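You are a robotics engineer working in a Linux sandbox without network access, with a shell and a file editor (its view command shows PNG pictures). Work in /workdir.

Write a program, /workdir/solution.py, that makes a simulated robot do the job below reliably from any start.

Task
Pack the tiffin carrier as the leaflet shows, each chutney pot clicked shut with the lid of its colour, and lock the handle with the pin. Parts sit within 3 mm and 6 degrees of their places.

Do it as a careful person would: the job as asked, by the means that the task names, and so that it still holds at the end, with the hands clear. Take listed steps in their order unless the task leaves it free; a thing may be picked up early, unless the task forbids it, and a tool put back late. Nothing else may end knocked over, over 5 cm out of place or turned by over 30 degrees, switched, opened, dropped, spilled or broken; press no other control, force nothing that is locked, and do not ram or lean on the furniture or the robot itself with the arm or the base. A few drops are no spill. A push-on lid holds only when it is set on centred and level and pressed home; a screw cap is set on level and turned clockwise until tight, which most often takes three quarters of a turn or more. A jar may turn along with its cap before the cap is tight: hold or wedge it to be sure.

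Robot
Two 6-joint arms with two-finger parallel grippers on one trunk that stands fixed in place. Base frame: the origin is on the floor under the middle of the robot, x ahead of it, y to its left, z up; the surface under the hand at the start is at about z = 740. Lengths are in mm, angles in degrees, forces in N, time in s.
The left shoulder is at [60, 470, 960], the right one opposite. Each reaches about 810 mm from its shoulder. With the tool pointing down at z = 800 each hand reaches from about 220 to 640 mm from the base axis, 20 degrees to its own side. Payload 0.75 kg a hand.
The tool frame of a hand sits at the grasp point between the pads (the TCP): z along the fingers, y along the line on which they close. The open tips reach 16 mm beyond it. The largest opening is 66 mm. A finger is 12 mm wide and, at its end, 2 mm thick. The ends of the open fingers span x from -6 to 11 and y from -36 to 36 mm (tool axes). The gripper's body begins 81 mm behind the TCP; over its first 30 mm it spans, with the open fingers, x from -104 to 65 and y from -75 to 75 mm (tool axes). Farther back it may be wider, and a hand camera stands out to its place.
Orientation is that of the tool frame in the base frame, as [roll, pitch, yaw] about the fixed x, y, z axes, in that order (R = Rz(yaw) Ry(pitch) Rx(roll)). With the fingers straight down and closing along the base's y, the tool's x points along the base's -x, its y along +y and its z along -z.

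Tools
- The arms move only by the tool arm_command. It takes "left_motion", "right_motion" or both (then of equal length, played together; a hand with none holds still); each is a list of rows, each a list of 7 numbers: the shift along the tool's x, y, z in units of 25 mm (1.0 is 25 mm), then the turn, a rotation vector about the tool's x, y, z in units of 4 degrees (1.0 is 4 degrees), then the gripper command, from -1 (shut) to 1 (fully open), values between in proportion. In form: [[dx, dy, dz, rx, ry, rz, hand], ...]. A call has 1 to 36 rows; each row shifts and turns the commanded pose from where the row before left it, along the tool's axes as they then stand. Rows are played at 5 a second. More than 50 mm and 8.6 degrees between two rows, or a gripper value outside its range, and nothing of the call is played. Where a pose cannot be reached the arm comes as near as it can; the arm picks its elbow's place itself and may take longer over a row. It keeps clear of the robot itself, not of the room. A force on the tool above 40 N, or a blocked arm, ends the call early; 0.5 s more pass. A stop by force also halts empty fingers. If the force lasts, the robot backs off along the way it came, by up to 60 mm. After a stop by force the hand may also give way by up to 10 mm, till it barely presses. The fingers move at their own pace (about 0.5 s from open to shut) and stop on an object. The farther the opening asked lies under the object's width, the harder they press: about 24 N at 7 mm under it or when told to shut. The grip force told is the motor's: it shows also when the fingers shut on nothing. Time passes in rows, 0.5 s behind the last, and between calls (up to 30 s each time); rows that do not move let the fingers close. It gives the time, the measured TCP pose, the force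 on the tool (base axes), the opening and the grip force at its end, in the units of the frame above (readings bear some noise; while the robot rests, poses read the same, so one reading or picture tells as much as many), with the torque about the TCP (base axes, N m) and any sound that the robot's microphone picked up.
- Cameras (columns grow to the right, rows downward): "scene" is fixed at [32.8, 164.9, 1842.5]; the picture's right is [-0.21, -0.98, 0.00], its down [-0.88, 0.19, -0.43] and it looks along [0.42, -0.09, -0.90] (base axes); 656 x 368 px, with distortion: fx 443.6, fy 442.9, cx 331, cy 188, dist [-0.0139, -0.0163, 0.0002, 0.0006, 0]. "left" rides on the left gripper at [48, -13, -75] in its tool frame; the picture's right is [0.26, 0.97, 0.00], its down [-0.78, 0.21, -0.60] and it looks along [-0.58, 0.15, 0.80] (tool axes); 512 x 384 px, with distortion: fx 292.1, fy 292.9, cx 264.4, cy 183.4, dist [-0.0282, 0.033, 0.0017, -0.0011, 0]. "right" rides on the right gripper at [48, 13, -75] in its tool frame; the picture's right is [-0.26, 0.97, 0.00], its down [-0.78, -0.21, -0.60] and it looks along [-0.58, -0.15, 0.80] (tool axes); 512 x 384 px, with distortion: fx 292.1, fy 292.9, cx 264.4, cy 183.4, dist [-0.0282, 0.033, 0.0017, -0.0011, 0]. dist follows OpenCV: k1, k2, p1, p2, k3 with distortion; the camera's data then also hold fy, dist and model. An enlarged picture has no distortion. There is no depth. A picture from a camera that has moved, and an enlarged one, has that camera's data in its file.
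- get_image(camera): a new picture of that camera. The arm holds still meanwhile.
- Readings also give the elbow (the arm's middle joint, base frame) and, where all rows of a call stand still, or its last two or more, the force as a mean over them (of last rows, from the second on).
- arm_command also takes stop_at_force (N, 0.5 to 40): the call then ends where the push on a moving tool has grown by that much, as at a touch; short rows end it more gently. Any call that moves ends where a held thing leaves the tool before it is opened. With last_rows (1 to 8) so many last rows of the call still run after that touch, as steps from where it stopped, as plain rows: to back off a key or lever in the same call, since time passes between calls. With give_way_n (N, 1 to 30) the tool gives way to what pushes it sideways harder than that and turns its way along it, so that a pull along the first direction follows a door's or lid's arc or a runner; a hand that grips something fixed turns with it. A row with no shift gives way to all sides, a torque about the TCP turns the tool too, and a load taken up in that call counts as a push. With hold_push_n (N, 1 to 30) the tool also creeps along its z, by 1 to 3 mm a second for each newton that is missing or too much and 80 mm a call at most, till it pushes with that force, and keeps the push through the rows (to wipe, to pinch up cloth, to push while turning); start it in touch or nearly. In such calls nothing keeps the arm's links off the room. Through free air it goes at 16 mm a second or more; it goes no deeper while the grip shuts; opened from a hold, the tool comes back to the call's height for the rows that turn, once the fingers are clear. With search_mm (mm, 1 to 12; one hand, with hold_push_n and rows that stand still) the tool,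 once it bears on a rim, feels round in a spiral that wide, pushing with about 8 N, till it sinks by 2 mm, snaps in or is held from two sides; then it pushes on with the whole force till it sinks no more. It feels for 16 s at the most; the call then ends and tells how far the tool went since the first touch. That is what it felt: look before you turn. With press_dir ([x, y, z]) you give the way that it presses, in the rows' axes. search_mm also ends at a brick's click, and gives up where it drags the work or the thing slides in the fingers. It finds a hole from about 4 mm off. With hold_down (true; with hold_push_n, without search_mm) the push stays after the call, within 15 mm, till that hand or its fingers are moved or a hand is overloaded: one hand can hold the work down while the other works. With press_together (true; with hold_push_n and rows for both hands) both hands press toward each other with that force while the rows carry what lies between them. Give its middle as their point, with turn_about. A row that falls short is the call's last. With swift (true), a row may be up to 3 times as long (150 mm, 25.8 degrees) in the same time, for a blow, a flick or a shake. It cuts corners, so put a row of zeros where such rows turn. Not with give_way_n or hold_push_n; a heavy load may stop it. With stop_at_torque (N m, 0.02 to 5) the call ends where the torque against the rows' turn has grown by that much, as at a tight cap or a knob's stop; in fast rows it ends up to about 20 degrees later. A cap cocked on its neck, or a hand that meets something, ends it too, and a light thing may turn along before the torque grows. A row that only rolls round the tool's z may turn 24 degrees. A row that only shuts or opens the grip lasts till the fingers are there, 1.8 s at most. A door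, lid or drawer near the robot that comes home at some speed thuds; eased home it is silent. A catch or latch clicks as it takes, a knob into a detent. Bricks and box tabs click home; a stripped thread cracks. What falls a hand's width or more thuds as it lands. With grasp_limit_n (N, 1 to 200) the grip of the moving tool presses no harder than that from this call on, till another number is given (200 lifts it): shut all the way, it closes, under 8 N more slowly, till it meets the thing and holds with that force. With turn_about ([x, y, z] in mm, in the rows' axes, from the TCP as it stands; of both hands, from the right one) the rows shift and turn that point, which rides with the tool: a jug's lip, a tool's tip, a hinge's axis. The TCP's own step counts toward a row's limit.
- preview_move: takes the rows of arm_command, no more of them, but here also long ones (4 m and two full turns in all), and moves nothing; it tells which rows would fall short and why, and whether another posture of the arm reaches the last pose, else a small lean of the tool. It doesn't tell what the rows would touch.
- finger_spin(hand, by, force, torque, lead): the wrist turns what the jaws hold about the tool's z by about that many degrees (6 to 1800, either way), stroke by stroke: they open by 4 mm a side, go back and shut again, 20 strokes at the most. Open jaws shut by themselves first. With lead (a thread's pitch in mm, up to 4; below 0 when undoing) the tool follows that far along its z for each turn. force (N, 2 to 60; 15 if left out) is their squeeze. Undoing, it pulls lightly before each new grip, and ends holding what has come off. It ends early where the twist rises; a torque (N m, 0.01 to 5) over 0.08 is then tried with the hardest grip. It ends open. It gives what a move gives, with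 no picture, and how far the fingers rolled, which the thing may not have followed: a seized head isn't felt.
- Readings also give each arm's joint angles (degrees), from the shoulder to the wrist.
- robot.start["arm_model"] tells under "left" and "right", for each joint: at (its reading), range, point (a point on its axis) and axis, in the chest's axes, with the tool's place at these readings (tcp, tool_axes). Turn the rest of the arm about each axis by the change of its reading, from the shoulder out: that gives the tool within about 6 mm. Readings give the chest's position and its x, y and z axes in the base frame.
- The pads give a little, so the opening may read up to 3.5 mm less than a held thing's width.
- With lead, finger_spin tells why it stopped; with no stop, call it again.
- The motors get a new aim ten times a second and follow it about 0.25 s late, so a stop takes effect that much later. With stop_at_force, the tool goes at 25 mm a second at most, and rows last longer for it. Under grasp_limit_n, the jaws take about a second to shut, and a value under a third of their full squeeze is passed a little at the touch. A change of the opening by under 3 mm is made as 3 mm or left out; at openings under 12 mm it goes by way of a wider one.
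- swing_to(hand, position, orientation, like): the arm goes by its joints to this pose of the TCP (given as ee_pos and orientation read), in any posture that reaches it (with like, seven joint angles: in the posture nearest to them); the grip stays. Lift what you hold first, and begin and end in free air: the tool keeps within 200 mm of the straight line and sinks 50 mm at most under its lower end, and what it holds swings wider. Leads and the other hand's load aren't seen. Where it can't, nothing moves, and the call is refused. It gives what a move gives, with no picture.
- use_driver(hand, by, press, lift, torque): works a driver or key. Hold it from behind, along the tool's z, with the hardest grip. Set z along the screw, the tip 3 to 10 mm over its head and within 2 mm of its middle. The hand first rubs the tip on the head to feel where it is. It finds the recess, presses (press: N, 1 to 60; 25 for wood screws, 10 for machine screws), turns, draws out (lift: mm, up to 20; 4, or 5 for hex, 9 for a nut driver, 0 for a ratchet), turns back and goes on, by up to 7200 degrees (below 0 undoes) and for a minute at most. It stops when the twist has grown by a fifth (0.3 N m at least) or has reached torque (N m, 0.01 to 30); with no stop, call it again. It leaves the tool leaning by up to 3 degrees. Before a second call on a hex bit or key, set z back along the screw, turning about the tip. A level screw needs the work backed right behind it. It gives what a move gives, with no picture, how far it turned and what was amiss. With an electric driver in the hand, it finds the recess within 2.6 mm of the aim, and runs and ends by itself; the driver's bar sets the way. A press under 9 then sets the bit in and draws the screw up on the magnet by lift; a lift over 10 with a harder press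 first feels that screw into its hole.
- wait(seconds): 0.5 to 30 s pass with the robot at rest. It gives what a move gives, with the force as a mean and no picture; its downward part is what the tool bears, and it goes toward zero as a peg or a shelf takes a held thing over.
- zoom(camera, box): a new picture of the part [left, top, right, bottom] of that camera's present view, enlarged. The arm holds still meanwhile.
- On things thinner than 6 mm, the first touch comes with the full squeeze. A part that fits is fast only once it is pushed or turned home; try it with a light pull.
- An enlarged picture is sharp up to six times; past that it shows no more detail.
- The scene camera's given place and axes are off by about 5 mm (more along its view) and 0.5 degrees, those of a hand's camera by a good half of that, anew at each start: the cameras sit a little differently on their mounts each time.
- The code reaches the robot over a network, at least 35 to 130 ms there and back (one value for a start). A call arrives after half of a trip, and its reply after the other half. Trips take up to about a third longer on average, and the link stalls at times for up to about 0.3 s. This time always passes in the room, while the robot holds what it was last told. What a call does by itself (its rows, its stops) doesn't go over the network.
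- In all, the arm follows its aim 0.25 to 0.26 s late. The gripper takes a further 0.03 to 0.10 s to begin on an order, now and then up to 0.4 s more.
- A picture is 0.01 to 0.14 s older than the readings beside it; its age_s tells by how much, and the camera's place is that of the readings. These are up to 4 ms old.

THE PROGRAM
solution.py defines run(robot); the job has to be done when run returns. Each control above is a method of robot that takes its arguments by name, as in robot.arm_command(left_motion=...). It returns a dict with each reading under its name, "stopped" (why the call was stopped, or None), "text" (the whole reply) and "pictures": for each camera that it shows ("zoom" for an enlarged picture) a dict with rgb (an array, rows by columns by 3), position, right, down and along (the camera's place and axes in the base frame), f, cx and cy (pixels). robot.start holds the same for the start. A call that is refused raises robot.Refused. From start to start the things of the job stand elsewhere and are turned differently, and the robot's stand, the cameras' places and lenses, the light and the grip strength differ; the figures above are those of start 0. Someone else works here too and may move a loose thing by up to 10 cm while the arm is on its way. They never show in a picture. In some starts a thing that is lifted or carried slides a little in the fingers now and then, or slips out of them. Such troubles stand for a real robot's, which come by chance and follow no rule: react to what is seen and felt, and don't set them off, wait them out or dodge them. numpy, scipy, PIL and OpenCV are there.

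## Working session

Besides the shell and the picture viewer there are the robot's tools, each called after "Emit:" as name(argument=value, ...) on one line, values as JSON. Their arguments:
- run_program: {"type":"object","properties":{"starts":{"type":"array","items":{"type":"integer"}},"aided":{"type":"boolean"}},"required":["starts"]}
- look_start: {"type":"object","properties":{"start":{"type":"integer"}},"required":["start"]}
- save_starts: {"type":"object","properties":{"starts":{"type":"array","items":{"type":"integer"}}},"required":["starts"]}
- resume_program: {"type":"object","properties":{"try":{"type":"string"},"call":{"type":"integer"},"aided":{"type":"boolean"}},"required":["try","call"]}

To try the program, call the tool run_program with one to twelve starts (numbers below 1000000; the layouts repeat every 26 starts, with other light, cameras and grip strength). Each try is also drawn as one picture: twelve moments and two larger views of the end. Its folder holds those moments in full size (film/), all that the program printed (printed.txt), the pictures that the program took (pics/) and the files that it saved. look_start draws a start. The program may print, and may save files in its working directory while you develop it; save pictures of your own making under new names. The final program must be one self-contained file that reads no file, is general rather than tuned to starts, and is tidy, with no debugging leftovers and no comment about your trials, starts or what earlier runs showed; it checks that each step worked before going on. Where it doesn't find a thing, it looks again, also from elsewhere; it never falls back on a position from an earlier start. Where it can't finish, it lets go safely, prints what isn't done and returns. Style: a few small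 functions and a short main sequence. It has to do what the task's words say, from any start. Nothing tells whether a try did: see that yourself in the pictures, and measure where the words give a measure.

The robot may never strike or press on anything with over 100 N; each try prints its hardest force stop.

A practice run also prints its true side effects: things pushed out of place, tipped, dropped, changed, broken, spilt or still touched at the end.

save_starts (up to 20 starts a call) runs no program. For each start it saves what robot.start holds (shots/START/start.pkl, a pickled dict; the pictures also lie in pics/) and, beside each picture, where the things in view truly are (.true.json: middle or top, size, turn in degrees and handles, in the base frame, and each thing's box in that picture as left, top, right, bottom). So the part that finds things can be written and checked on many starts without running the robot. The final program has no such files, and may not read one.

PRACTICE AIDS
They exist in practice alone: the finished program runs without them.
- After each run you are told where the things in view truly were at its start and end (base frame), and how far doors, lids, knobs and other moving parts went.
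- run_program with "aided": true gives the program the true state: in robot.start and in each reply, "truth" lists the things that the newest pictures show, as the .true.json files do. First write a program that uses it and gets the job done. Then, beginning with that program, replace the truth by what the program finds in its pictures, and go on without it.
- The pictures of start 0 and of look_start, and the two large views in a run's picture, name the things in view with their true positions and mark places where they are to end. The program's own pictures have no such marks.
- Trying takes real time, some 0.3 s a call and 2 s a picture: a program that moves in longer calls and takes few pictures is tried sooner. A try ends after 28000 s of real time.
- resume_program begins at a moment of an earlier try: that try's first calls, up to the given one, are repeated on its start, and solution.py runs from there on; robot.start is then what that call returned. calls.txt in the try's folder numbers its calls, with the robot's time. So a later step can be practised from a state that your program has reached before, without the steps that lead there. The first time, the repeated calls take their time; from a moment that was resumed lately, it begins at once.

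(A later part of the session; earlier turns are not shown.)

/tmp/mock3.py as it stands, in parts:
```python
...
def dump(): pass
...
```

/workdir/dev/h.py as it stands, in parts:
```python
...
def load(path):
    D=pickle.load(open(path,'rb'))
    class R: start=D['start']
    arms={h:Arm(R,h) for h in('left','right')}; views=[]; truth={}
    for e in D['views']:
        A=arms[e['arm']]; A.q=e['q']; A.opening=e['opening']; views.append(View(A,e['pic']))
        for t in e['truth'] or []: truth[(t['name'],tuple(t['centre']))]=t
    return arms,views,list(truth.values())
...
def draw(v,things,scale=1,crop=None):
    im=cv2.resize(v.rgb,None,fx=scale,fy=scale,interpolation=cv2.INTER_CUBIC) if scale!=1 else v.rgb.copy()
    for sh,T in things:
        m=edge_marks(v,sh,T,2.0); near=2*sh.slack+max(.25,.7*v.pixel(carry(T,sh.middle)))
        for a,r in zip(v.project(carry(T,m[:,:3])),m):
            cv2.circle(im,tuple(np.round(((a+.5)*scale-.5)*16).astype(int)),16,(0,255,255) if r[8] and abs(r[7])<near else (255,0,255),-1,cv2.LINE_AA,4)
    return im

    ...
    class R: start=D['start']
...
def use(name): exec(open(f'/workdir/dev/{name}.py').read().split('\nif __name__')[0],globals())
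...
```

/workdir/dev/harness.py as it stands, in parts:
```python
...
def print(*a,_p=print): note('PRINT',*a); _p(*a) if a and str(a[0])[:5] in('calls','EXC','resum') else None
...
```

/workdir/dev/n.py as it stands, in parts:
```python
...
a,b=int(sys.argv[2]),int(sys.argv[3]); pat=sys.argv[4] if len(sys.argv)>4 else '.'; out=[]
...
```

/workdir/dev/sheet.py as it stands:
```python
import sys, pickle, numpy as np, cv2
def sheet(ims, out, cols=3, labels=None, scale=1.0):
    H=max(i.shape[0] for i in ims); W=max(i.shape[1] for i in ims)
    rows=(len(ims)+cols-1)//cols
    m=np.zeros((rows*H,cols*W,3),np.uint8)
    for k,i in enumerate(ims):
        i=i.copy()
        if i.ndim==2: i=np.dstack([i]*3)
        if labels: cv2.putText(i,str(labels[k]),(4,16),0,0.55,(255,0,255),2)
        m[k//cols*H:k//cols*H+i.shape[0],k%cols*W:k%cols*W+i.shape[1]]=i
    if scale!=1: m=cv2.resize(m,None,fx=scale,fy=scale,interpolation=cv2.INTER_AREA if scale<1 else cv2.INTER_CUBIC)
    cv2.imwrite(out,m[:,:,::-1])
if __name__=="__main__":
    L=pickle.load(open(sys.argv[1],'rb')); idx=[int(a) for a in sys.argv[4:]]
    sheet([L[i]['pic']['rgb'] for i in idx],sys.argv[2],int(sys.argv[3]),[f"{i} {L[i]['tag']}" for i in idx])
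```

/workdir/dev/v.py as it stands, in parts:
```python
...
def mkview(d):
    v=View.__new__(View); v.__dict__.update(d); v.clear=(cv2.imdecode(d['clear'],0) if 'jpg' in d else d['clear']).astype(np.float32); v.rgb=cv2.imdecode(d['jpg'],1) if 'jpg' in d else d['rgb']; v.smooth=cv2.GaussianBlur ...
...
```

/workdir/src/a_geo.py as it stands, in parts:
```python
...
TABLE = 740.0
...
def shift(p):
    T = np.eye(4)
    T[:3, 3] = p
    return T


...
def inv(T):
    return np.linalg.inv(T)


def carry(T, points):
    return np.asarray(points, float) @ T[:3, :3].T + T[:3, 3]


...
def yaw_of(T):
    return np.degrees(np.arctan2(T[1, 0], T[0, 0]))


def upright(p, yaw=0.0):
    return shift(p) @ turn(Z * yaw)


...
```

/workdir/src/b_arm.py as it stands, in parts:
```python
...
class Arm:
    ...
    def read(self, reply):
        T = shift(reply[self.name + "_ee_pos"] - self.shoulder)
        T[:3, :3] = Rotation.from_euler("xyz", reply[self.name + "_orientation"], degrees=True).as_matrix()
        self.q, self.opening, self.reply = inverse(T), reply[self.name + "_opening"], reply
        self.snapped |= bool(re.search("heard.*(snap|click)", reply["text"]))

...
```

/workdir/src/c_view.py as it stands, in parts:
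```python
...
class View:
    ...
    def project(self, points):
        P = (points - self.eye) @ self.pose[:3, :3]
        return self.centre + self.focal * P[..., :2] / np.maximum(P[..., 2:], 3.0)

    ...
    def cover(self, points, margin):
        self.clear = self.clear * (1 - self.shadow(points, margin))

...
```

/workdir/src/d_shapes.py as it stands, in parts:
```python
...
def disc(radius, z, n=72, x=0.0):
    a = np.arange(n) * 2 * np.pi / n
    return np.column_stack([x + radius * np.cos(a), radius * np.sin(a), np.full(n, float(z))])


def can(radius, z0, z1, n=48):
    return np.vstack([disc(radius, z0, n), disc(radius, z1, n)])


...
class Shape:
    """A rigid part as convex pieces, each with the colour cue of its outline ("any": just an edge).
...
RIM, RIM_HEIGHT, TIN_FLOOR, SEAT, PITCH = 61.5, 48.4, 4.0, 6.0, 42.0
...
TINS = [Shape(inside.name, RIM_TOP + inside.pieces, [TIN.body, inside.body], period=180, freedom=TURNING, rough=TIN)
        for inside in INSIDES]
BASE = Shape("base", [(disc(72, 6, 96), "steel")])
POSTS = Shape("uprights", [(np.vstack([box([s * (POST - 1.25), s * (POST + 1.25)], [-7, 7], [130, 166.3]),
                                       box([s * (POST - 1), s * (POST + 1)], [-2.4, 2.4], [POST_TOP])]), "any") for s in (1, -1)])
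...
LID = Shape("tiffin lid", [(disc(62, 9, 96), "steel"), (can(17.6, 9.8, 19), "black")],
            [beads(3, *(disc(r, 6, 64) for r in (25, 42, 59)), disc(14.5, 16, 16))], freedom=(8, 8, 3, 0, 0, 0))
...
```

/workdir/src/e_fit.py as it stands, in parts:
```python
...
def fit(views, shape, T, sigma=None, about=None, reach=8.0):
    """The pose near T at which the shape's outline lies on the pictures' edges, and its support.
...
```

```bash
cd /workdir && cat dev/harness.py; echo ------; cat dev/mock.py; echo -----; cat dev/h.py | head -80; cat dev/n.py
```

```text
# ================================================================ DEV
import pickle, time, os
np.set_printoptions(suppress=True, precision=1, linewidth=200)
LOG=dict(fits=[],moves=[],notes=[])
class Count:
    def __init__(s,r): s.r=r; s.n=0; s.start=r.start; s.Refused=r.Refused; s.last=r.start
    def __getattr__(s,k):
        f=getattr(s.r,k)
        def g(**kw):
            s.n+=1; out=f(**kw)
            if 'time_s' in out and 'left_ee_pos' in out: s.last=out
            for l in out['text'].split('\n'):
                if any(a in l.lower() for a in ('heard',)): note('  SOUND',l[:150],[k for k in out if 'sound' in k])
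            return out
        return g
def note(*a):
    t=' '.join(f'{x:.2f}' if isinstance(x,float) else str(x) for x in a); LOG['notes'].append(f'[{ROBOT.n+BASE_CALL}] '+t)
def state(w):
    k=lambda t: None if t is None else w.things.index(t)
    return dict(cal=[a.calibration for a in w.arms],things=[(t.pose,t.packed) for t in w.things],clutter=w.clutter,ground=w.ground,homes=[t.home for t in w.things],
      arms=[dict(wish=a.wish,command=a.command,bias=a.bias,jaws=a.jaws,hold=a.hold,way=a.way,plan=None if a.plan is None else dict(source=a.plan.source,way=a.plan.way,grip=a.plan.grip.__dict__),load=k(a.load)) for a in w.arms])
def restore(w,s):
    for a,c,d in zip(w.arms,s['cal'],s['arms']):
        a.calibration=c; a.__dict__.update(d); a.load=None if d['load'] is None else w.things[d['load']]
        if d['plan']: a.plan=Plan.__new__(Plan); a.plan.__dict__.update(d['plan']); a.plan.arm=a; a.plan.grip=Grip.__new__(Grip); a.plan.grip.__dict__.update(d['plan']['grip'])
    for t,(p,k) in zip(w.things,s['things']): t.pose,t.packed=p,k
    w.clutter,w.ground=s['clutter'],s['ground']
    for t,h in zip(w.things,s.get('homes',[])): t.home=h
def checkpoint(w,tag):
    s=state(w); s['tag']=tag; s['call']=ROBOT.n+BASE_CALL; s['key']=key(ROBOT.last)
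    pickle.dump(s,open(f'ck_{ROBOT.n+BASE_CALL:04d}.pkl','wb')); note('checkpoint',tag,'t',ROBOT.last.get('time_s'))
def key(r): return np.r_[r['left_ee_pos'],r['right_ee_pos'],r['time_s']] if 'left_ee_pos' in r else np.zeros(7)
def resumed(w):
    global BASE_CALL
    if ROBOT.start['time_s']<1: return None
    import glob
    best=min(((np.abs(s['key']-key(ROBOT.start)).sum(),f) for f in sorted(glob.glob('/workdir/runs/*/ck_*.pkl'))[-1500:] for s in [pickle.load(open(f,'rb'))]),key=lambda p:p[0])
    s=pickle.load(open(best[1],'rb')); restore(w,s); BASE_CALL=s['call']; print('resumed',s['tag'],round(best[0],1)); return s['tag']
BASE_CALL=0; WATCH=[False]
def packview(w):
    if not hasattr(w,'jpg'): w.jpg=cv2.imencode('.jpg',w.rgb,[cv2.IMWRITE_JPEG_QUALITY,96,cv2.IMWRITE_JPEG_SAMPLING_FACTOR,cv2.IMWRITE_JPEG_SAMPLING_FACTOR_444])[1]
    return {k:v for k,v in w.__dict__.items() if k not in('arm','smooth','clear','rgb')}|dict(clear=cv2.imencode('.png',np.uint8(w.clear>0.5))[1],side=w.arm.side,tool=w.arm.tool(w.q))
_look=Arm.look
def look(self,*a):
    v=_look(self,*a); packview(v); return v
Arm.look=look
_fit=fit
def fit(views,shape,T,sigma=None,about=None,reach=8.0):
    out=_fit(views,shape,T,sigma,about,reach)
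    if WATCH[0] and len(views)<=3 and sigma is not None:
        LOG['fits'].append(dict(n=ROBOT.n+BASE_CALL,views=[packview(w) for w in views],name=shape.name,pieces=shape.pieces,slack=shape.slack,T0=T,T=out[0],share=out[1],sigma=sigma,about=about))
        A=T if about is None else about; d=inv(A)@out[0]@inv(T)@A
        note(f'  fit#{len(LOG["fits"])-1}',shape.name,'hand' if about is not None else '',out[1],(out[0]-T)[:3,3] if about is None else d[:3,3],twist(d))
    return out
_follow=Arm.follow
def follow(self,path,dither=0.0,**o):
    try: _follow(self,path,dither,**o)
    finally: LOG['moves'].append(dict(n=ROBOT.n+BASE_CALL,side=self.side,wish=self.wish,q=self.q,cmd=self.command,bias=self.bias,rows=len(path),dither=float(np.max(dither)),miss=self.miss(),load=self.load.name if self.load else None,force=self.reply[self.name+'_contact_force'],torque=self.reply[self.name+'_wrist_torque']))
Arm.follow=follow
_jaws=Arm.set_jaws
def set_jaws(self,opening,force=200.0):
    m=self.miss(); _jaws(self,opening,force); note('  jaws',float(opening),'->',float(self.opening),'F',float(self.reply[self.name+'_finger_force']),'miss',m,self.miss())
Arm.set_jaws=set_jaws
def truth_of(name):
    return [t for t in (ROBOT.last.get('truth') or []) if name.replace('-',' ').split()[0] in t['name']]
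def dump():
    pickle.dump(LOG,open('log.pkl','wb')); open('notes.txt','w').write('\n'.join(LOG['notes'])+'\n')
def print(*a,_p=print): note('PRINT',*a); _p(*a) if a and str(a[0])[:5] in('calls','EXC','resum') else None
def run(robot):
    global ROBOT
    ROBOT=Count(robot); w=World(ROBOT); t=time.time()
    try: experiment(w,resumed(w))
    except Exception as e:
        import traceback; print('EXC',e if isinstance(e,Trouble) else traceback.format_exc()[-500:])
    finally: dump(); print(f'calls {ROBOT.n} real {time.time()-t:.0f} cpu {time.process_time():.0f}')
------
# smoke test: ideal arms, blind fits; argv: layout, chance of trouble
exec(open('/workdir/dev/h.py').read())
st,chance=int(sys.argv[1]),float(sys.argv[2]); rng=np.random.default_rng(int(sys.argv[3]) if len(sys.argv)>3 else 0)
class Fake:
    class Refused(Exception): pass
    def __init__(s):
        s.start=pickle.load(open('/workdir/shots/0/start.pkl','rb')); s.r={k:v for k,v in s.start.items() if k!='pictures'}; s.T={}; s.n=0; s.rows=0
    def put(s,h,T):
        a=W.arms[h=='right']; s.T[h]=T; q=inverse(T)
        assert np.isfinite(q).all()
        M=forward(q+sag(q)); s.r[h+'_ee_pos']=M[:3,3]+a.shoulder; s.r[h+'_orientation']=Rotation.from_matrix(M[:3,:3]).as_euler('xyz',degrees=True); s.r['stopped']=None; s.n+=1
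        s.r['text']='heard: snap' if sys._getframe(3).f_code.co_name=='press' else ''
        return dict(s.r)
    def swing_to(s,hand,position,like,orientation):
        T=shift(position-W.arms[hand=='right'].shoulder); T[:3,:3]=Rotation.from_euler('xyz',orientation,degrees=True).as_matrix(); return s.put(hand,T)
    def arm_command(s,left_motion=None,right_motion=None,**o):
        h='left' if left_motion else 'right'; T=s.T[h]; rows=left_motion or right_motion; assert len(rows)<=36; s.rows+=len(rows)+2.5
        for r in np.array(rows):
            if np.linalg.norm(r[:3])*25>50 or np.linalg.norm(r[3:6])*4>8.6: print('REFUSED',r); raise s.Refused('row')
            T=T@shift(r[:3]*25)@turn(r[3:6]*4)
        s.r[h+'_opening']=max((r[6]+1)*33,30); out=s.put(h,T)
        if W.arms[h=='right'].load and rng.random()<chance/3: out['stopped']='slip'
        return out
    def zoom(s,camera,box): s.n+=1; return dict(pictures=dict(zoom=dict(rgb=np.zeros((384,512,3),np.uint8),f=292.,cx=256,cy=192)))
R=Fake(); W0=layout(st); _World=World
def World(r):
    global W; W=_World(r); return W
def survey(w):
    restore(w,state(W0))
    for a in w.arms: a.resync(); a.travel(a.mirrored(PARK))
_fit=fit
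def fit(views,shape,T,*a,**k):
    _fit(views[:1],shape,T,*a,**k) if rng.random()<0.1 else 0
    return T,(0.0 if rng.random()<chance else 1.0)
LAST={}; _fa=find_again
def find_again(w,th): LAST[th]=th.pose if th.pose is not None else LAST[th]; _fa(w,th)
def identify(w,views):
    for t,p in LAST.items():
        if t.pose is None: t.pose=upright([*p[:2,3],TABLE+t.shape.rest],yaw_of(p)) if not inside(w,p) else t.home
likeness=lambda c,cue,_l=likeness: _l(c,cue) if c.ndim>2 or len(c)!=104 else (np.arange(104)>50)*1.0
t=time.time(); run(R); print(R.n,'calls',R.rows/5,'s',time.time()-t)
-----
# development helpers
import sys,pickle,time,glob,os; sys.path.insert(0,'/workdir/dev')
for _f in sorted(glob.glob('/workdir/src/[a-y]_*.py')): exec(compile(open(_f).read(),_f,'exec'))
from sheet import sheet
np.set_printoptions(suppress=True,precision=2,linewidth=220)
def load(path):
    D=pickle.load(open(path,'rb'))
    class R: start=D['start']
    arms={h:Arm(R,h) for h in('left','right')}; views=[]; truth={}
    for e in D['views']:
        A=arms[e['arm']]; A.q=e['q']; A.opening=e['opening']; views.append(View(A,e['pic']))
        for t in e['truth'] or []: truth[(t['name'],tuple(t['centre']))]=t
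    return arms,views,list(truth.values())
def ortho(v,T,w,h,s,grid=10,img=None):
    Xg,Yg=np.meshgrid(np.arange(-w*s,w*s)/s,-np.arange(-h*s,h*s)/s); uv=v.project(carry(T,np.dstack([Xg,Yg,0*Xg]))).astype(np.float32)
    im=cv2.remap(v.rgb if img is None else img,uv[...,0],uv[...,1],cv2.INTER_CUBIC)
    return gridded(im,w,h,s,grid) if grid else im
def gridded(im,w,h,s,grid):
    im=np.ascontiguousarray(im.astype(np.uint8)); ov=im.copy()
    for k in range(-int(w//grid),int(w//grid)+1):
        x=int(round((k*grid+w)*s)); cv2.line(ov,(x,0),(x,im.shape[0]),(0,255,255) if k else (255,0,0)); cv2.putText(im,str(k*grid),(x+1,im.shape[0]-4),0,0.35,(255,255,0))
    for k in range(-int(h//grid),int(h//grid)+1):
        y=int(round((h-k*grid)*s)); cv2.line(ov,(0,y),(im.shape[1],y),(0,255,255) if k else (255,0,0)); cv2.putText(im,str(k*grid),(1,y-2),0,0.35,(255,255,0))
    return cv2.addWeighted(im,0.7,ov,0.3,0)
def loadc(st,run='012'):
    arms,V,truth=load(f'/workdir/runs/{run}_start{st}/survey.pkl'); c,P=pickle.load(open(f'/workdir/runs/{run}_start{st}/cal.pkl','rb'))
    for a,x in zip(arms.values(),c): a.calibration=x
    for v in V: v.place()
    return arms,V,truth,P

def draw(v,things,scale=1,crop=None):
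    im=cv2.resize(v.rgb,None,fx=scale,fy=scale,interpolation=cv2.INTER_CUBIC) if scale!=1 else v.rgb.copy()
    for sh,T in things:
        m=edge_marks(v,sh,T,2.0); near=2*sh.slack+max(.25,.7*v.pixel(carry(T,sh.middle)))
        for a,r in zip(v.project(carry(T,m[:,:3])),m):
            cv2.circle(im,tuple(np.round(((a+.5)*scale-.5)*16).astype(int)),16,(0,255,255) if r[8] and abs(r[7])<near else (255,0,255),-1,cv2.LINE_AA,4)
    return im

def loadw(st,run='012'):
    D=pickle.load(open(f'/workdir/runs/{run}_start{st}/survey.pkl','rb'))
    class R: start=D['start']
    w=World(R); restore(w,pickle.load(open(f'/workdir/runs/{run}_start{st}/world.pkl','rb'))); return w
def state(w): return dict(cal=[a.calibration for a in w.arms],things=[(t.pose,t.packed) for t in w.things],clutter=w.clutter,ground=w.ground)
def restore(w,s):
    for a,c in zip(w.arms,s['cal']): a.calibration=c
    for t,(p,k) in zip(w.things,s["things"]): t.pose,t.packed=p,k or t.shape is CARRIER
    w.clutter,w.ground=s['clutter'],s['ground']
def topmap(w,s=0.5):
    im=np.full((int(760*s),int(1440*s),3),255,np.uint8); px=lambda p:(int((800-p[1])*s),int((920-p[0])*s))
    for p in w.ground: cv2.circle(im,px(p),1,(240,220,190),-1)
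    O=w.obstacles()
    for p in O[np.argsort(O[:,2])]:
        c=cv2.applyColorMap(np.uint8([[np.clip((p[2]+p[3]-740)*1.3,0,255)]]),cv2.COLORMAP_JET)[0,0][::-1].tolist()
        cv2.circle(im,px(p),max(1,int(p[3]*s)),c,-1)
    return im
def use(name): exec(open(f'/workdir/dev/{name}.py').read().split('\nif __name__')[0],globals())
def loadck(run,ck=None):
    class R: start=pickle.load(open('/workdir/shots/0/start.pkl','rb'))
    fs=sorted(glob.glob(f'/workdir/runs/{run}/ck_*.pkl')); s=pickle.load(open(fs[0] if ck is None else f'/workdir/runs/{run}/ck_{ck:04d}.pkl','rb'))
    w=World(R); restore(w,s); return w
def layout(st):
    return loadck({3:'022_start3',6:'022_start6',7:'022_start7',9:'022_start9',12:'022_start12'}[st]) if st in(3,6,7,9,12) else loadw(st) if st<13 else loadck(sorted(glob.glob(f'/workdir/runs/*_start{st}'))[0].split('/')[-1])
# usage: n.py run from to [regex]: notes with runs of fits collapsed to the best
import sys,re
a,b=int(sys.argv[2]),int(sys.argv[3]); pat=sys.argv[4] if len(sys.argv)>4 else '.'; out=[]
for l in open(f'/workdir/runs/{sys.argv[1]}/notes.txt'):
    m=re.match(r'\[(\d+)\]',l)
    if not m or not a<=int(m[1])<=b or 'checkpoint' in l or 'jaws 66' in l: continue
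    f=re.match(r'(\[\d+\])\s+fit#\d+ (.*?) (\d\.\d\d) ',l); l=re.sub(r' +',' ',l.strip()).replace('; the commanded pose is now the measured one','')
    if f and out and out[-1][0]==f.group(1,2):
        out[-1][3]+=1
        if f[3]>out[-1][1]: out[-1][1:3]=f[3],l
    else: out.append([f and f.group(1,2),f and f[3],l,1])
for _,_,l,n in out:
    if re.search(pat,l): print(l[:170]+(f' x{n}' if n>1 else ''))
```

```bash
cd /workdir && cat > dev/t69.py <<'E'
exec(open('/workdir/dev/h.py').read()); use('v')
D=pickle.load(open('/workdir/tmp/insp.pkl','rb')); SH={s.name:s for s in TINS+[LID]}; R=np.load('/workdir/tmp/R.npy')
idx=list(np.argsort(-abs(R[:,2]))[:4])+list(np.argsort(-abs(R[:,3]-1.4))[:2]); ims=[]
for i in idx:
    o=D[i]; v=mkview(o['side']); sh=SH[o['name']]; T=o['Tside']; C=upright([*T[:2,3],TABLE],yaw_of(o['C'])); yaw=2*bool(sh.period)
    T,s=fit([v],sh,T,[2,2,0.5,0,0,yaw],reach=3.0); h=T[2,3]-TABLE
    past=copy.copy(v); past.cover(carry(C,can(60,10,h+(9 if sh is LID else 48))),1.0)
    B,sb=fit([past],BASE,C,[4,4,0.3,0,0,0],reach=7.0)
    print(o['run'],o['n'],o['name'],o['truth'],o['tilt'],R[i,:6],sb,s)
    ims.append(draw(v,[(BASE,B),(sh,T),(POSTS,B)],1.25))
from PIL import Image
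Image.fromarray(np.vstack([np.hstack(ims[:3]),np.hstack(ims[3:])])).save('tmp/a.png')
E
python3 dev/t69.py
```

```text
028_start63 220 quartered tin [  1.   0. 116.] 4 [-4.3   0.9  -3.4   0.5  -3.84  0.47] 0.9512195121951219 0.40350877192982454
025_start5 710 quartered tin [  4.   0. 114.] 0 [-2.8   1.4  -2.86  2.59 -2.73  2.62] 0.8979591836734694 0.4517543859649123
025_start11 784 quartered tin [  3.   0. 114.] 0 [-3.4  -0.   -2.72  1.09 -3.53  1.04] 0.9047619047619048 0.4517543859649123
025_start3 1052 quartered tin [  2.  -0. 114.] 0 [-1.4   0.6  -1.79  2.28 -2.01  2.23] 0.9074074074074074 0.4517543859649123
028_start33 310 tiffin lid [  3.  -5. 144.] 6 [ 0.4   0.6  -1.19  4.91 -0.91  4.9 ] 0.8780487804878049 0.4315068493150685
025_start1 103 ribbed tin [-1. -0. 30.] 0 [0.1  1.6  0.64 3.1  0.37 3.12] 0.9333333333333333 0.6620370370370371
```

View /workdir/tmp/a.png

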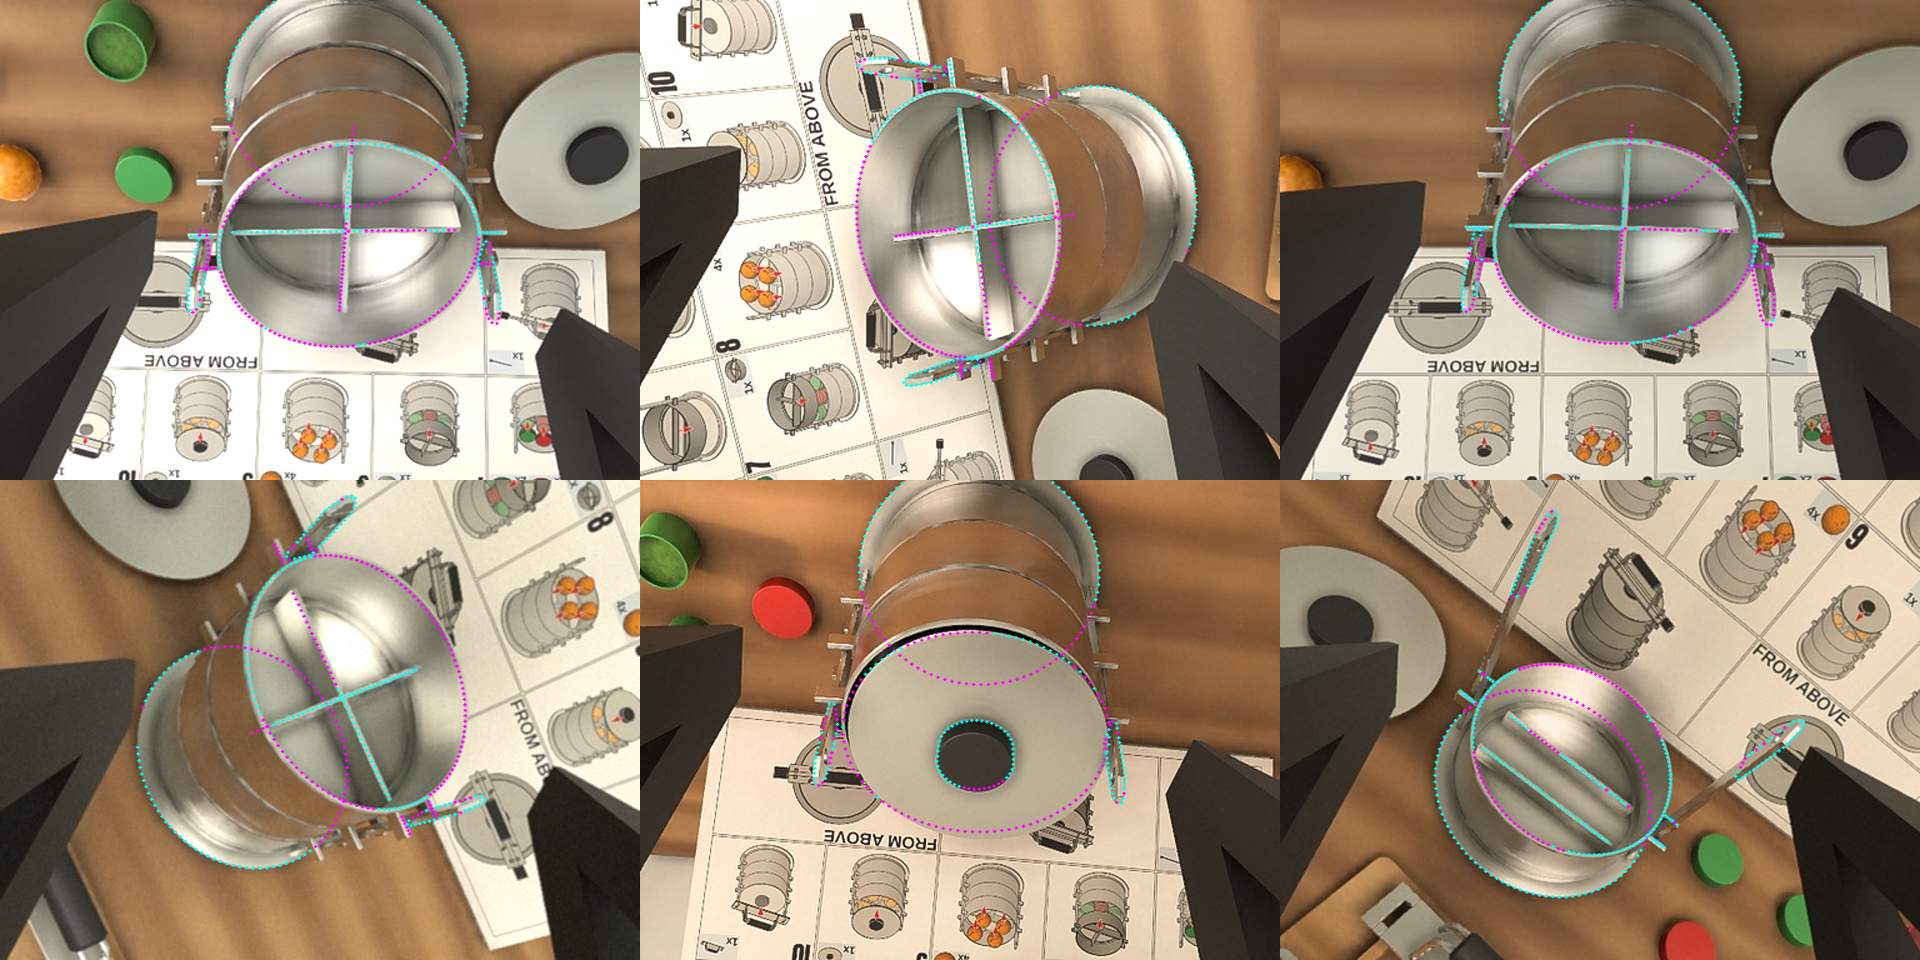

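```bash
cd /workdir && cat > dev/t69.py <<'E'
exec(open('/workdir/dev/h.py').read()); use('v')
D=pickle.load(open('/workdir/tmp/insp.pkl','rb')); SH={s.name:s for s in TINS+[LID]}; R=np.load('/workdir/tmp/R.npy')
idx=list(np.argsort(-abs(R[:,2]))[1:3]); ims=[]
for i in idx:
    o=D[i]; v=mkview(o['side']); sh=SH[o['name']]; T=o['Tside']; C=upright([*T[:2,3],TABLE],yaw_of(o['C'])); yaw=2*bool(sh.period)
    T,s=fit([v],sh,T,[2,2,0.5,0,0,yaw],reach=3.0); h=T[2,3]-TABLE
    past=copy.copy(v); past.cover(carry(C,can(60,10,h+(9 if sh is LID else 48))),1.0)
    B,sb=fit([past],BASE,C,[4,4,0.3,0,0,0],reach=7.0)
    print(o['run'],o['n'],o['name'],o['truth'],o['tilt'],R[i,:6],sb,s,yaw_of(B),yaw_of(T))
    u=mkview(o['top'])
    for w,TT,CC in((v,T,B),(u,o['Ttop'],o['Ttop']@inv(T)@B)):
        im=draw(w,[(sh,TT),(POSTS,CC)],3); c=(w.project(carry(TT,[[0,0,48]]))[0]*3).astype(int)
        im=cv2.copyMakeBorder(im,500,500,500,500,cv2.BORDER_CONSTANT); ims.append(im[c[1]+20:c[1]+980,c[0]+20:c[0]+980])
from PIL import Image
Image.fromarray(np.vstack([np.hstack(ims[:2]),np.hstack(ims[2:])])).save('tmp/a.png')
E
python3 dev/t69.py; python3 dev/n.py 025_start11 690 790 'SEEN|SLIDE|PLAN|lower'|tail; python3 dev/n.py 025_start5 600 790 'SEEN|SLIDE|PLAN|lower'|tail
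```

```text
025_start5 710 quartered tin [  4.   0. 114.] 0 [-2.8   1.4  -2.86  2.59 -2.73  2.62] 0.8979591836734694 0.4517543859649123 84.1973057206778 83.80707150112683
025_start11 784 quartered tin [  3.   0. 114.] 0 [-3.4  -0.   -2.72  1.09 -3.53  1.04] 0.9047619047619048 0.4517543859649123 86.78196711238135 86.21434060950422
[709] lower calls 4 [-0. 0.1 0.9]
[715] SEEN red lid [0.2 0.1 1.3] [ 0.1 -0. 0. ] 1.00 misfit 0.37 in carrier [1.2 0.9] [([1.0, 1.0, 65.0], '', 0)]
[745] SEEN red lid [0.6 0.5 0.6] [0. 0.1 0. ] 1.00 misfit 0.33 in carrier [1.6 1.4] [([2.0, 1.0, 65.0], '', 0)]
[746] PLAN quartered tin left 0.56 l-25 t0 d0 [726.7 483.6 739.8] -> [543.8 151.6 831. ]
[775] lower calls 6 [ 0.8 2.3 -0.7]
[784] SEEN quartered tin [-1. -0.3 -0. ] [-1.1 2.6 -0.1] 0.78 misfit 0.94 in carrier [-0.4 -0. ] [([3.0, 0.0, 114.0], 0.0, 0)]
[785] PLAN laddoo left 0.47 l15 t0 d8 [426.2 -8.8 757.4] -> [567.2 125.6 851.2]
[672] SEEN red lid [ 0.3 -0.7 -0. ] [-0.2 -0. -0. ] 1.00 misfit 0.32 in carrier [0.5 0.1] [([3.0, 0.0, 65.0], '', 0)]
[673] PLAN quartered tin left 0.07 l0 t0 d0 [611.1 501. 740. ] -> [502. 128. 830.4]
[701] lower calls 4 [-0.6 1.1 -0.5]
[710] SEEN quartered tin [1. 1.6 0. ] [-0.4 2.4 0.3] 0.79 misfit 0.99 in carrier [1.2 1.4] [([4.0, 0.0, 114.0], 0.0, 0)]
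[711] PLAN laddoo right 0.08 l-5 t0 d1 [ 508.4 -174.8 764.4] -> [332. -38. 756.3]
[739] PLAN laddoo left 0.45 l15 t0 d8 [332.1 -37.8 757.5] -> [523.4 101.2 850.5]
[767] SEEN laddoo [-0.7 -1.3 0. ] [ 0. 0. -0.] 1.00 misfit 1.00 in carrier [-25.1 -25.6] [([-23.0, -26.0, 110.0], '', 0)]
[767] SLIDE laddoo left 0.57 l15 t0 [-0.7 -1.3 0. ]
[786] SEEN laddoo [0.4 0.6 0.1] [-0.1 0.1 0. ] 1.00 misfit 0.71 in carrier [-24. -23.7] [([-22.0, -24.0, 110.0], '', 0)]
[787] PLAN laddoo right 0.08 l0 t0 d1 [ 573.2 -257. 756.9] -> [284. -8. 756.3]
```

View /workdir/tmp/a.png

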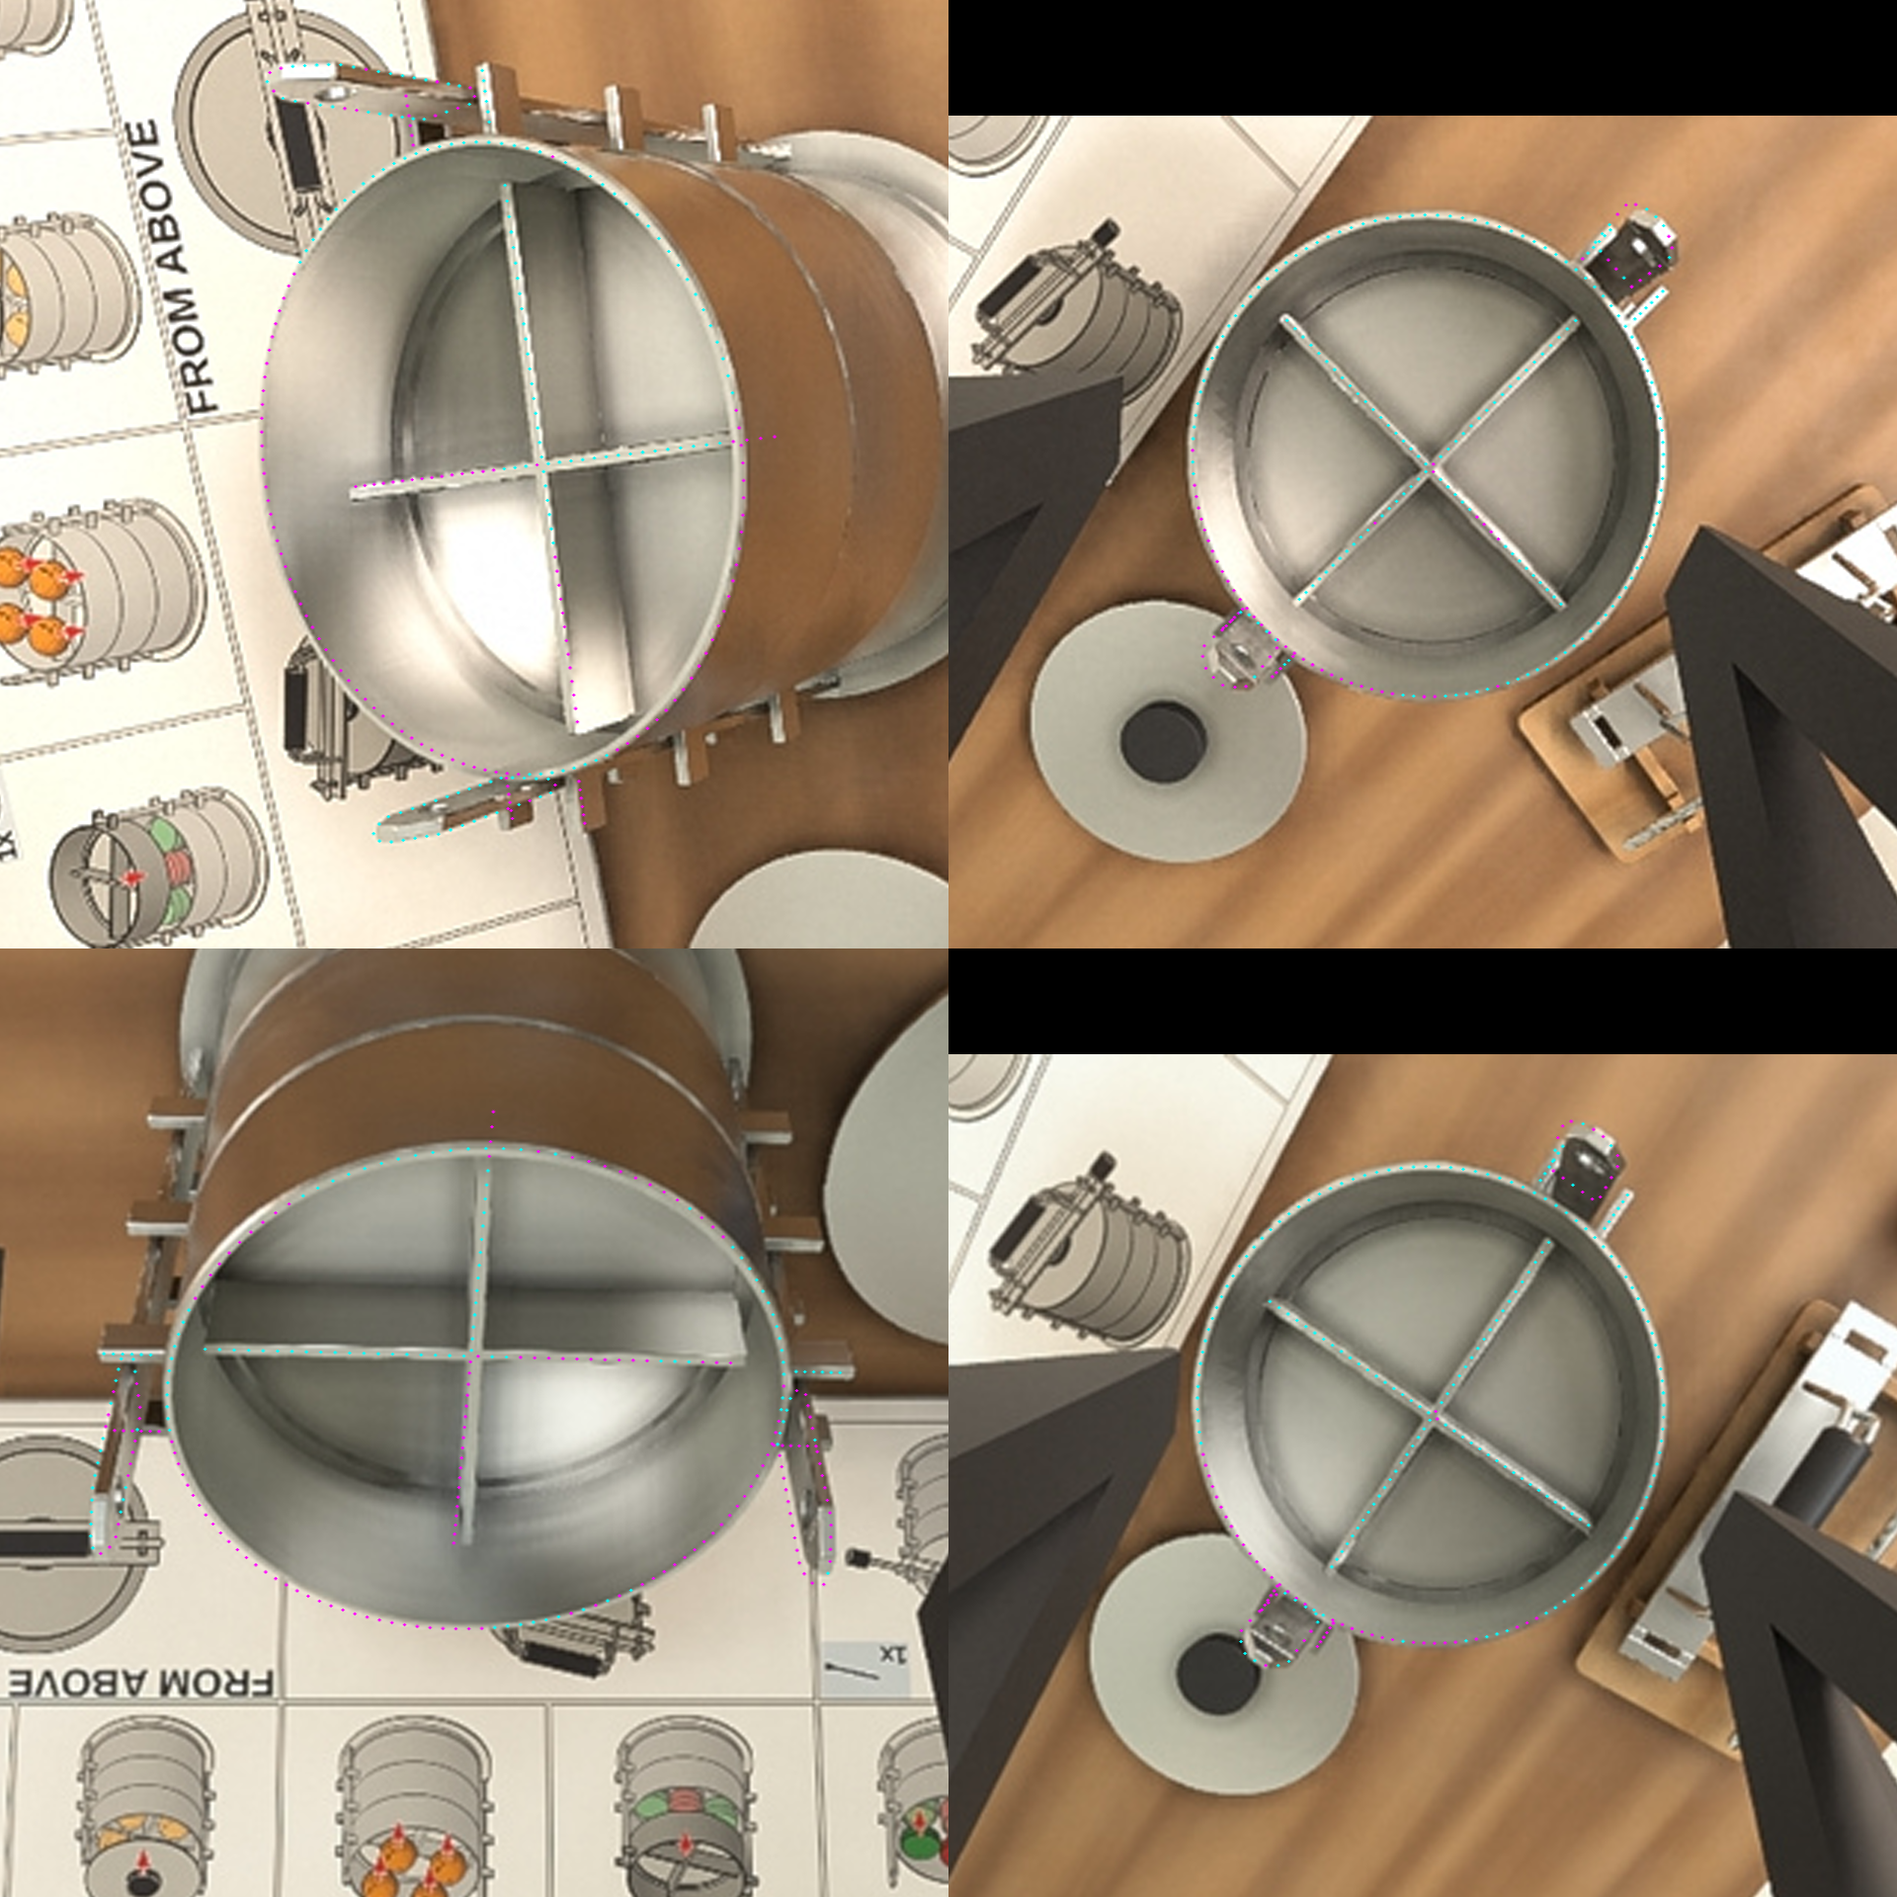

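```bash
cd /workdir && cat > dev/t70.py <<'E'
exec(open('/workdir/dev/h.py').read()); use('v')
D=pickle.load(open('/workdir/tmp/insp.pkl','rb')); SH={s.name:s for s in TINS+[LID]}; R={}
def add(k,v): R.setdefault(k,[]).append(v)
for o in D:
    if o['tilt']>1: continue
    v=mkview(o['side']); u=mkview(o['top']); sh=SH[o['name']]; T0=o['Tside']; C=upright([*T0[:2,3],TABLE],yaw_of(o['C'])); yaw=2*bool(sh.period)
    sg=np.sign(C[:3,1]@(v.eye-C[:3,3])); h=T0[2,3]-TABLE
    past=copy.copy(v); past.cover(carry(C,can(60,10,h+(9 if sh is LID else 48))),1.0)
    B,sb=fit([past],BASE,C,[4,4,0.3,0,0,0],reach=7.0)
    add('h',h); add('sg',sg); add('truth',o['truth'][:2]); add('old',o['seen']-o['truth'][:2])
    err=lambda B,T:((inv(B)@T)[:2,3]-o['truth'][:2])*[1,sg]
    T,s=fit([v],sh,T0,[2,2,0.5,0,0,yaw],reach=3.0); add('ridge',err(B,T))
    if sh is not LID:
        s2=Shape('x',sh.pieces+[(disc(RIM+0.2,RIM_HEIGHT,96),'any')]); T2,s=fit([v],s2,T,[2,2,0.5,0,0,yaw],reach=2.2)
        s3=Shape('x',sh.pieces+[(disc(RIM+0.2,RIM_HEIGHT,96),'steel')]); T3,s=fit([v],s3,T,[2,2,0.5,0,0,yaw],reach=2.2)
    else: T2=T3=T
    add('any',err(B,T2)); add('steel',err(B,T3))
    # top view: uprights from the base's estimate
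    Tt=o['Ttop']; Ct=upright([*(Tt@inv(upright(T2[:3,3],yaw_of(Tt)))@B)[:2,3],TABLE+Tt[2,3]-T2[2,3]],yaw_of(C))@shift(Y*sg*1.4)
    P,sp=fit([u],POSTS,Ct,[0.3,1.0,0,0,0,0.5],reach=2.2); add('top posts',err(P,Tt)); add('sp',sp)
    p=copy.copy(u); p.cover(carry(C,can(61,10,h+(9 if sh is LID else 48))),1.0); Bt,st=fit([p],BASE,Ct,[3,3,0.3,0,0,0],reach=4.0); add('top base',err(Bt,Tt)); add('st',st)
R={k:np.array(v) for k,v in R.items()}; pickle.dump(R,open('tmp/R2.pkl','wb'))
for k in ('old','ridge','any','steel','top posts','top base'):
    e=R[k]; print(k,e.mean(0),e.std(0),np.sort(abs(e[:,0]))[-5:],np.sort(abs(e[:,1]-e[:,1].mean()))[-5:])
    for lo in (0,40,80,120):
        m=(R['h']>lo)&(R['h']<lo+40); print('    ',lo,m.sum(),e[m].mean(0),e[m].std(0),R['st'][m].mean() if k=='top base' else '')
print(R['sg'].mean())
E
python3 dev/t70.py
```

```text
old [-0.37  0.29] [1.09 1.01] [2.8 3.1 3.4 4.3 5.1] [1.99 2.11 2.31 3.59 5.11]
     0 23 [-0.    0.54] [0.6  0.62] 
     40 24 [-0.01  0.21] [0.84 0.86] 
     80 21 [-0.96  0.49] [1.14 1.43] 
     120 23 [-0.58 -0.06] [1.36 0.91] 
ridge [-0.23  1.37] [0.65 0.72] [1.15 1.36 1.79 2.72 2.86] [1.47 1.51 1.57 1.65 1.73]
     0 23 [-0.05  1.44] [0.51 0.74] 
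     40 24 [-0.03  1.46] [0.49 0.36] 
     80 21 [-0.64  1.84] [0.88 0.67] 
     120 23 [-0.24  0.79] [0.49 0.64] 
any [-0.23  1.46] [0.66 0.77] [1.23 1.36 1.77 2.7  2.96] [1.62 1.65 1.7  1.73 2.12]
     0 23 [-0.06  1.65] [0.53 0.87] 
     40 24 [-0.02  1.52] [0.5  0.37] 
     80 21 [-0.63  1.92] [0.89 0.65] 
     120 23 [-0.24  0.79] [0.49 0.64] 
steel [-0.25  1.48] [0.7  0.79] [1.19 1.36 1.99 2.97 3.35] [1.63 1.67 1.75 1.93 1.94]
     0 23 [-0.08  1.61] [0.52 0.82] 
     40 24 [-0.03  1.54] [0.5  0.37] 
     80 21 [-0.71  2.01] [0.98 0.73] 
     120 23 [-0.24  0.79] [0.49 0.64] 
top posts [0.05 0.11] [0.83 0.77] [1.49 1.74 2.08 3.26 3.4 ] [1.66 1.76 2.1  2.21 2.31]
     0 23 [-0.1   0.47] [0.48 0.64] 
     40 24 [-0.1   0.22] [0.42 0.42] 
     80 21 [0.57 0.47] [1.09 0.74] 
     120 23 [-0.12 -0.7 ] [0.96 0.59] 
top base [ 0.03 -0.01] [0.94 0.99] [2.03 2.21 2.31 3.29 3.42] [1.88 2.05 2.13 2.47 2.69]
     0 23 [0.07 0.66] [0.72 1.04] 0.5957479710498161
     40 24 [-0.32 -0.  ] [0.67 0.46] 0.1430356682146543
     80 21 [0.57 0.26] [1.11 0.86] 0.0
     120 23 [-0.13 -0.94] [0.97 0.72] 0.0
1.0
```

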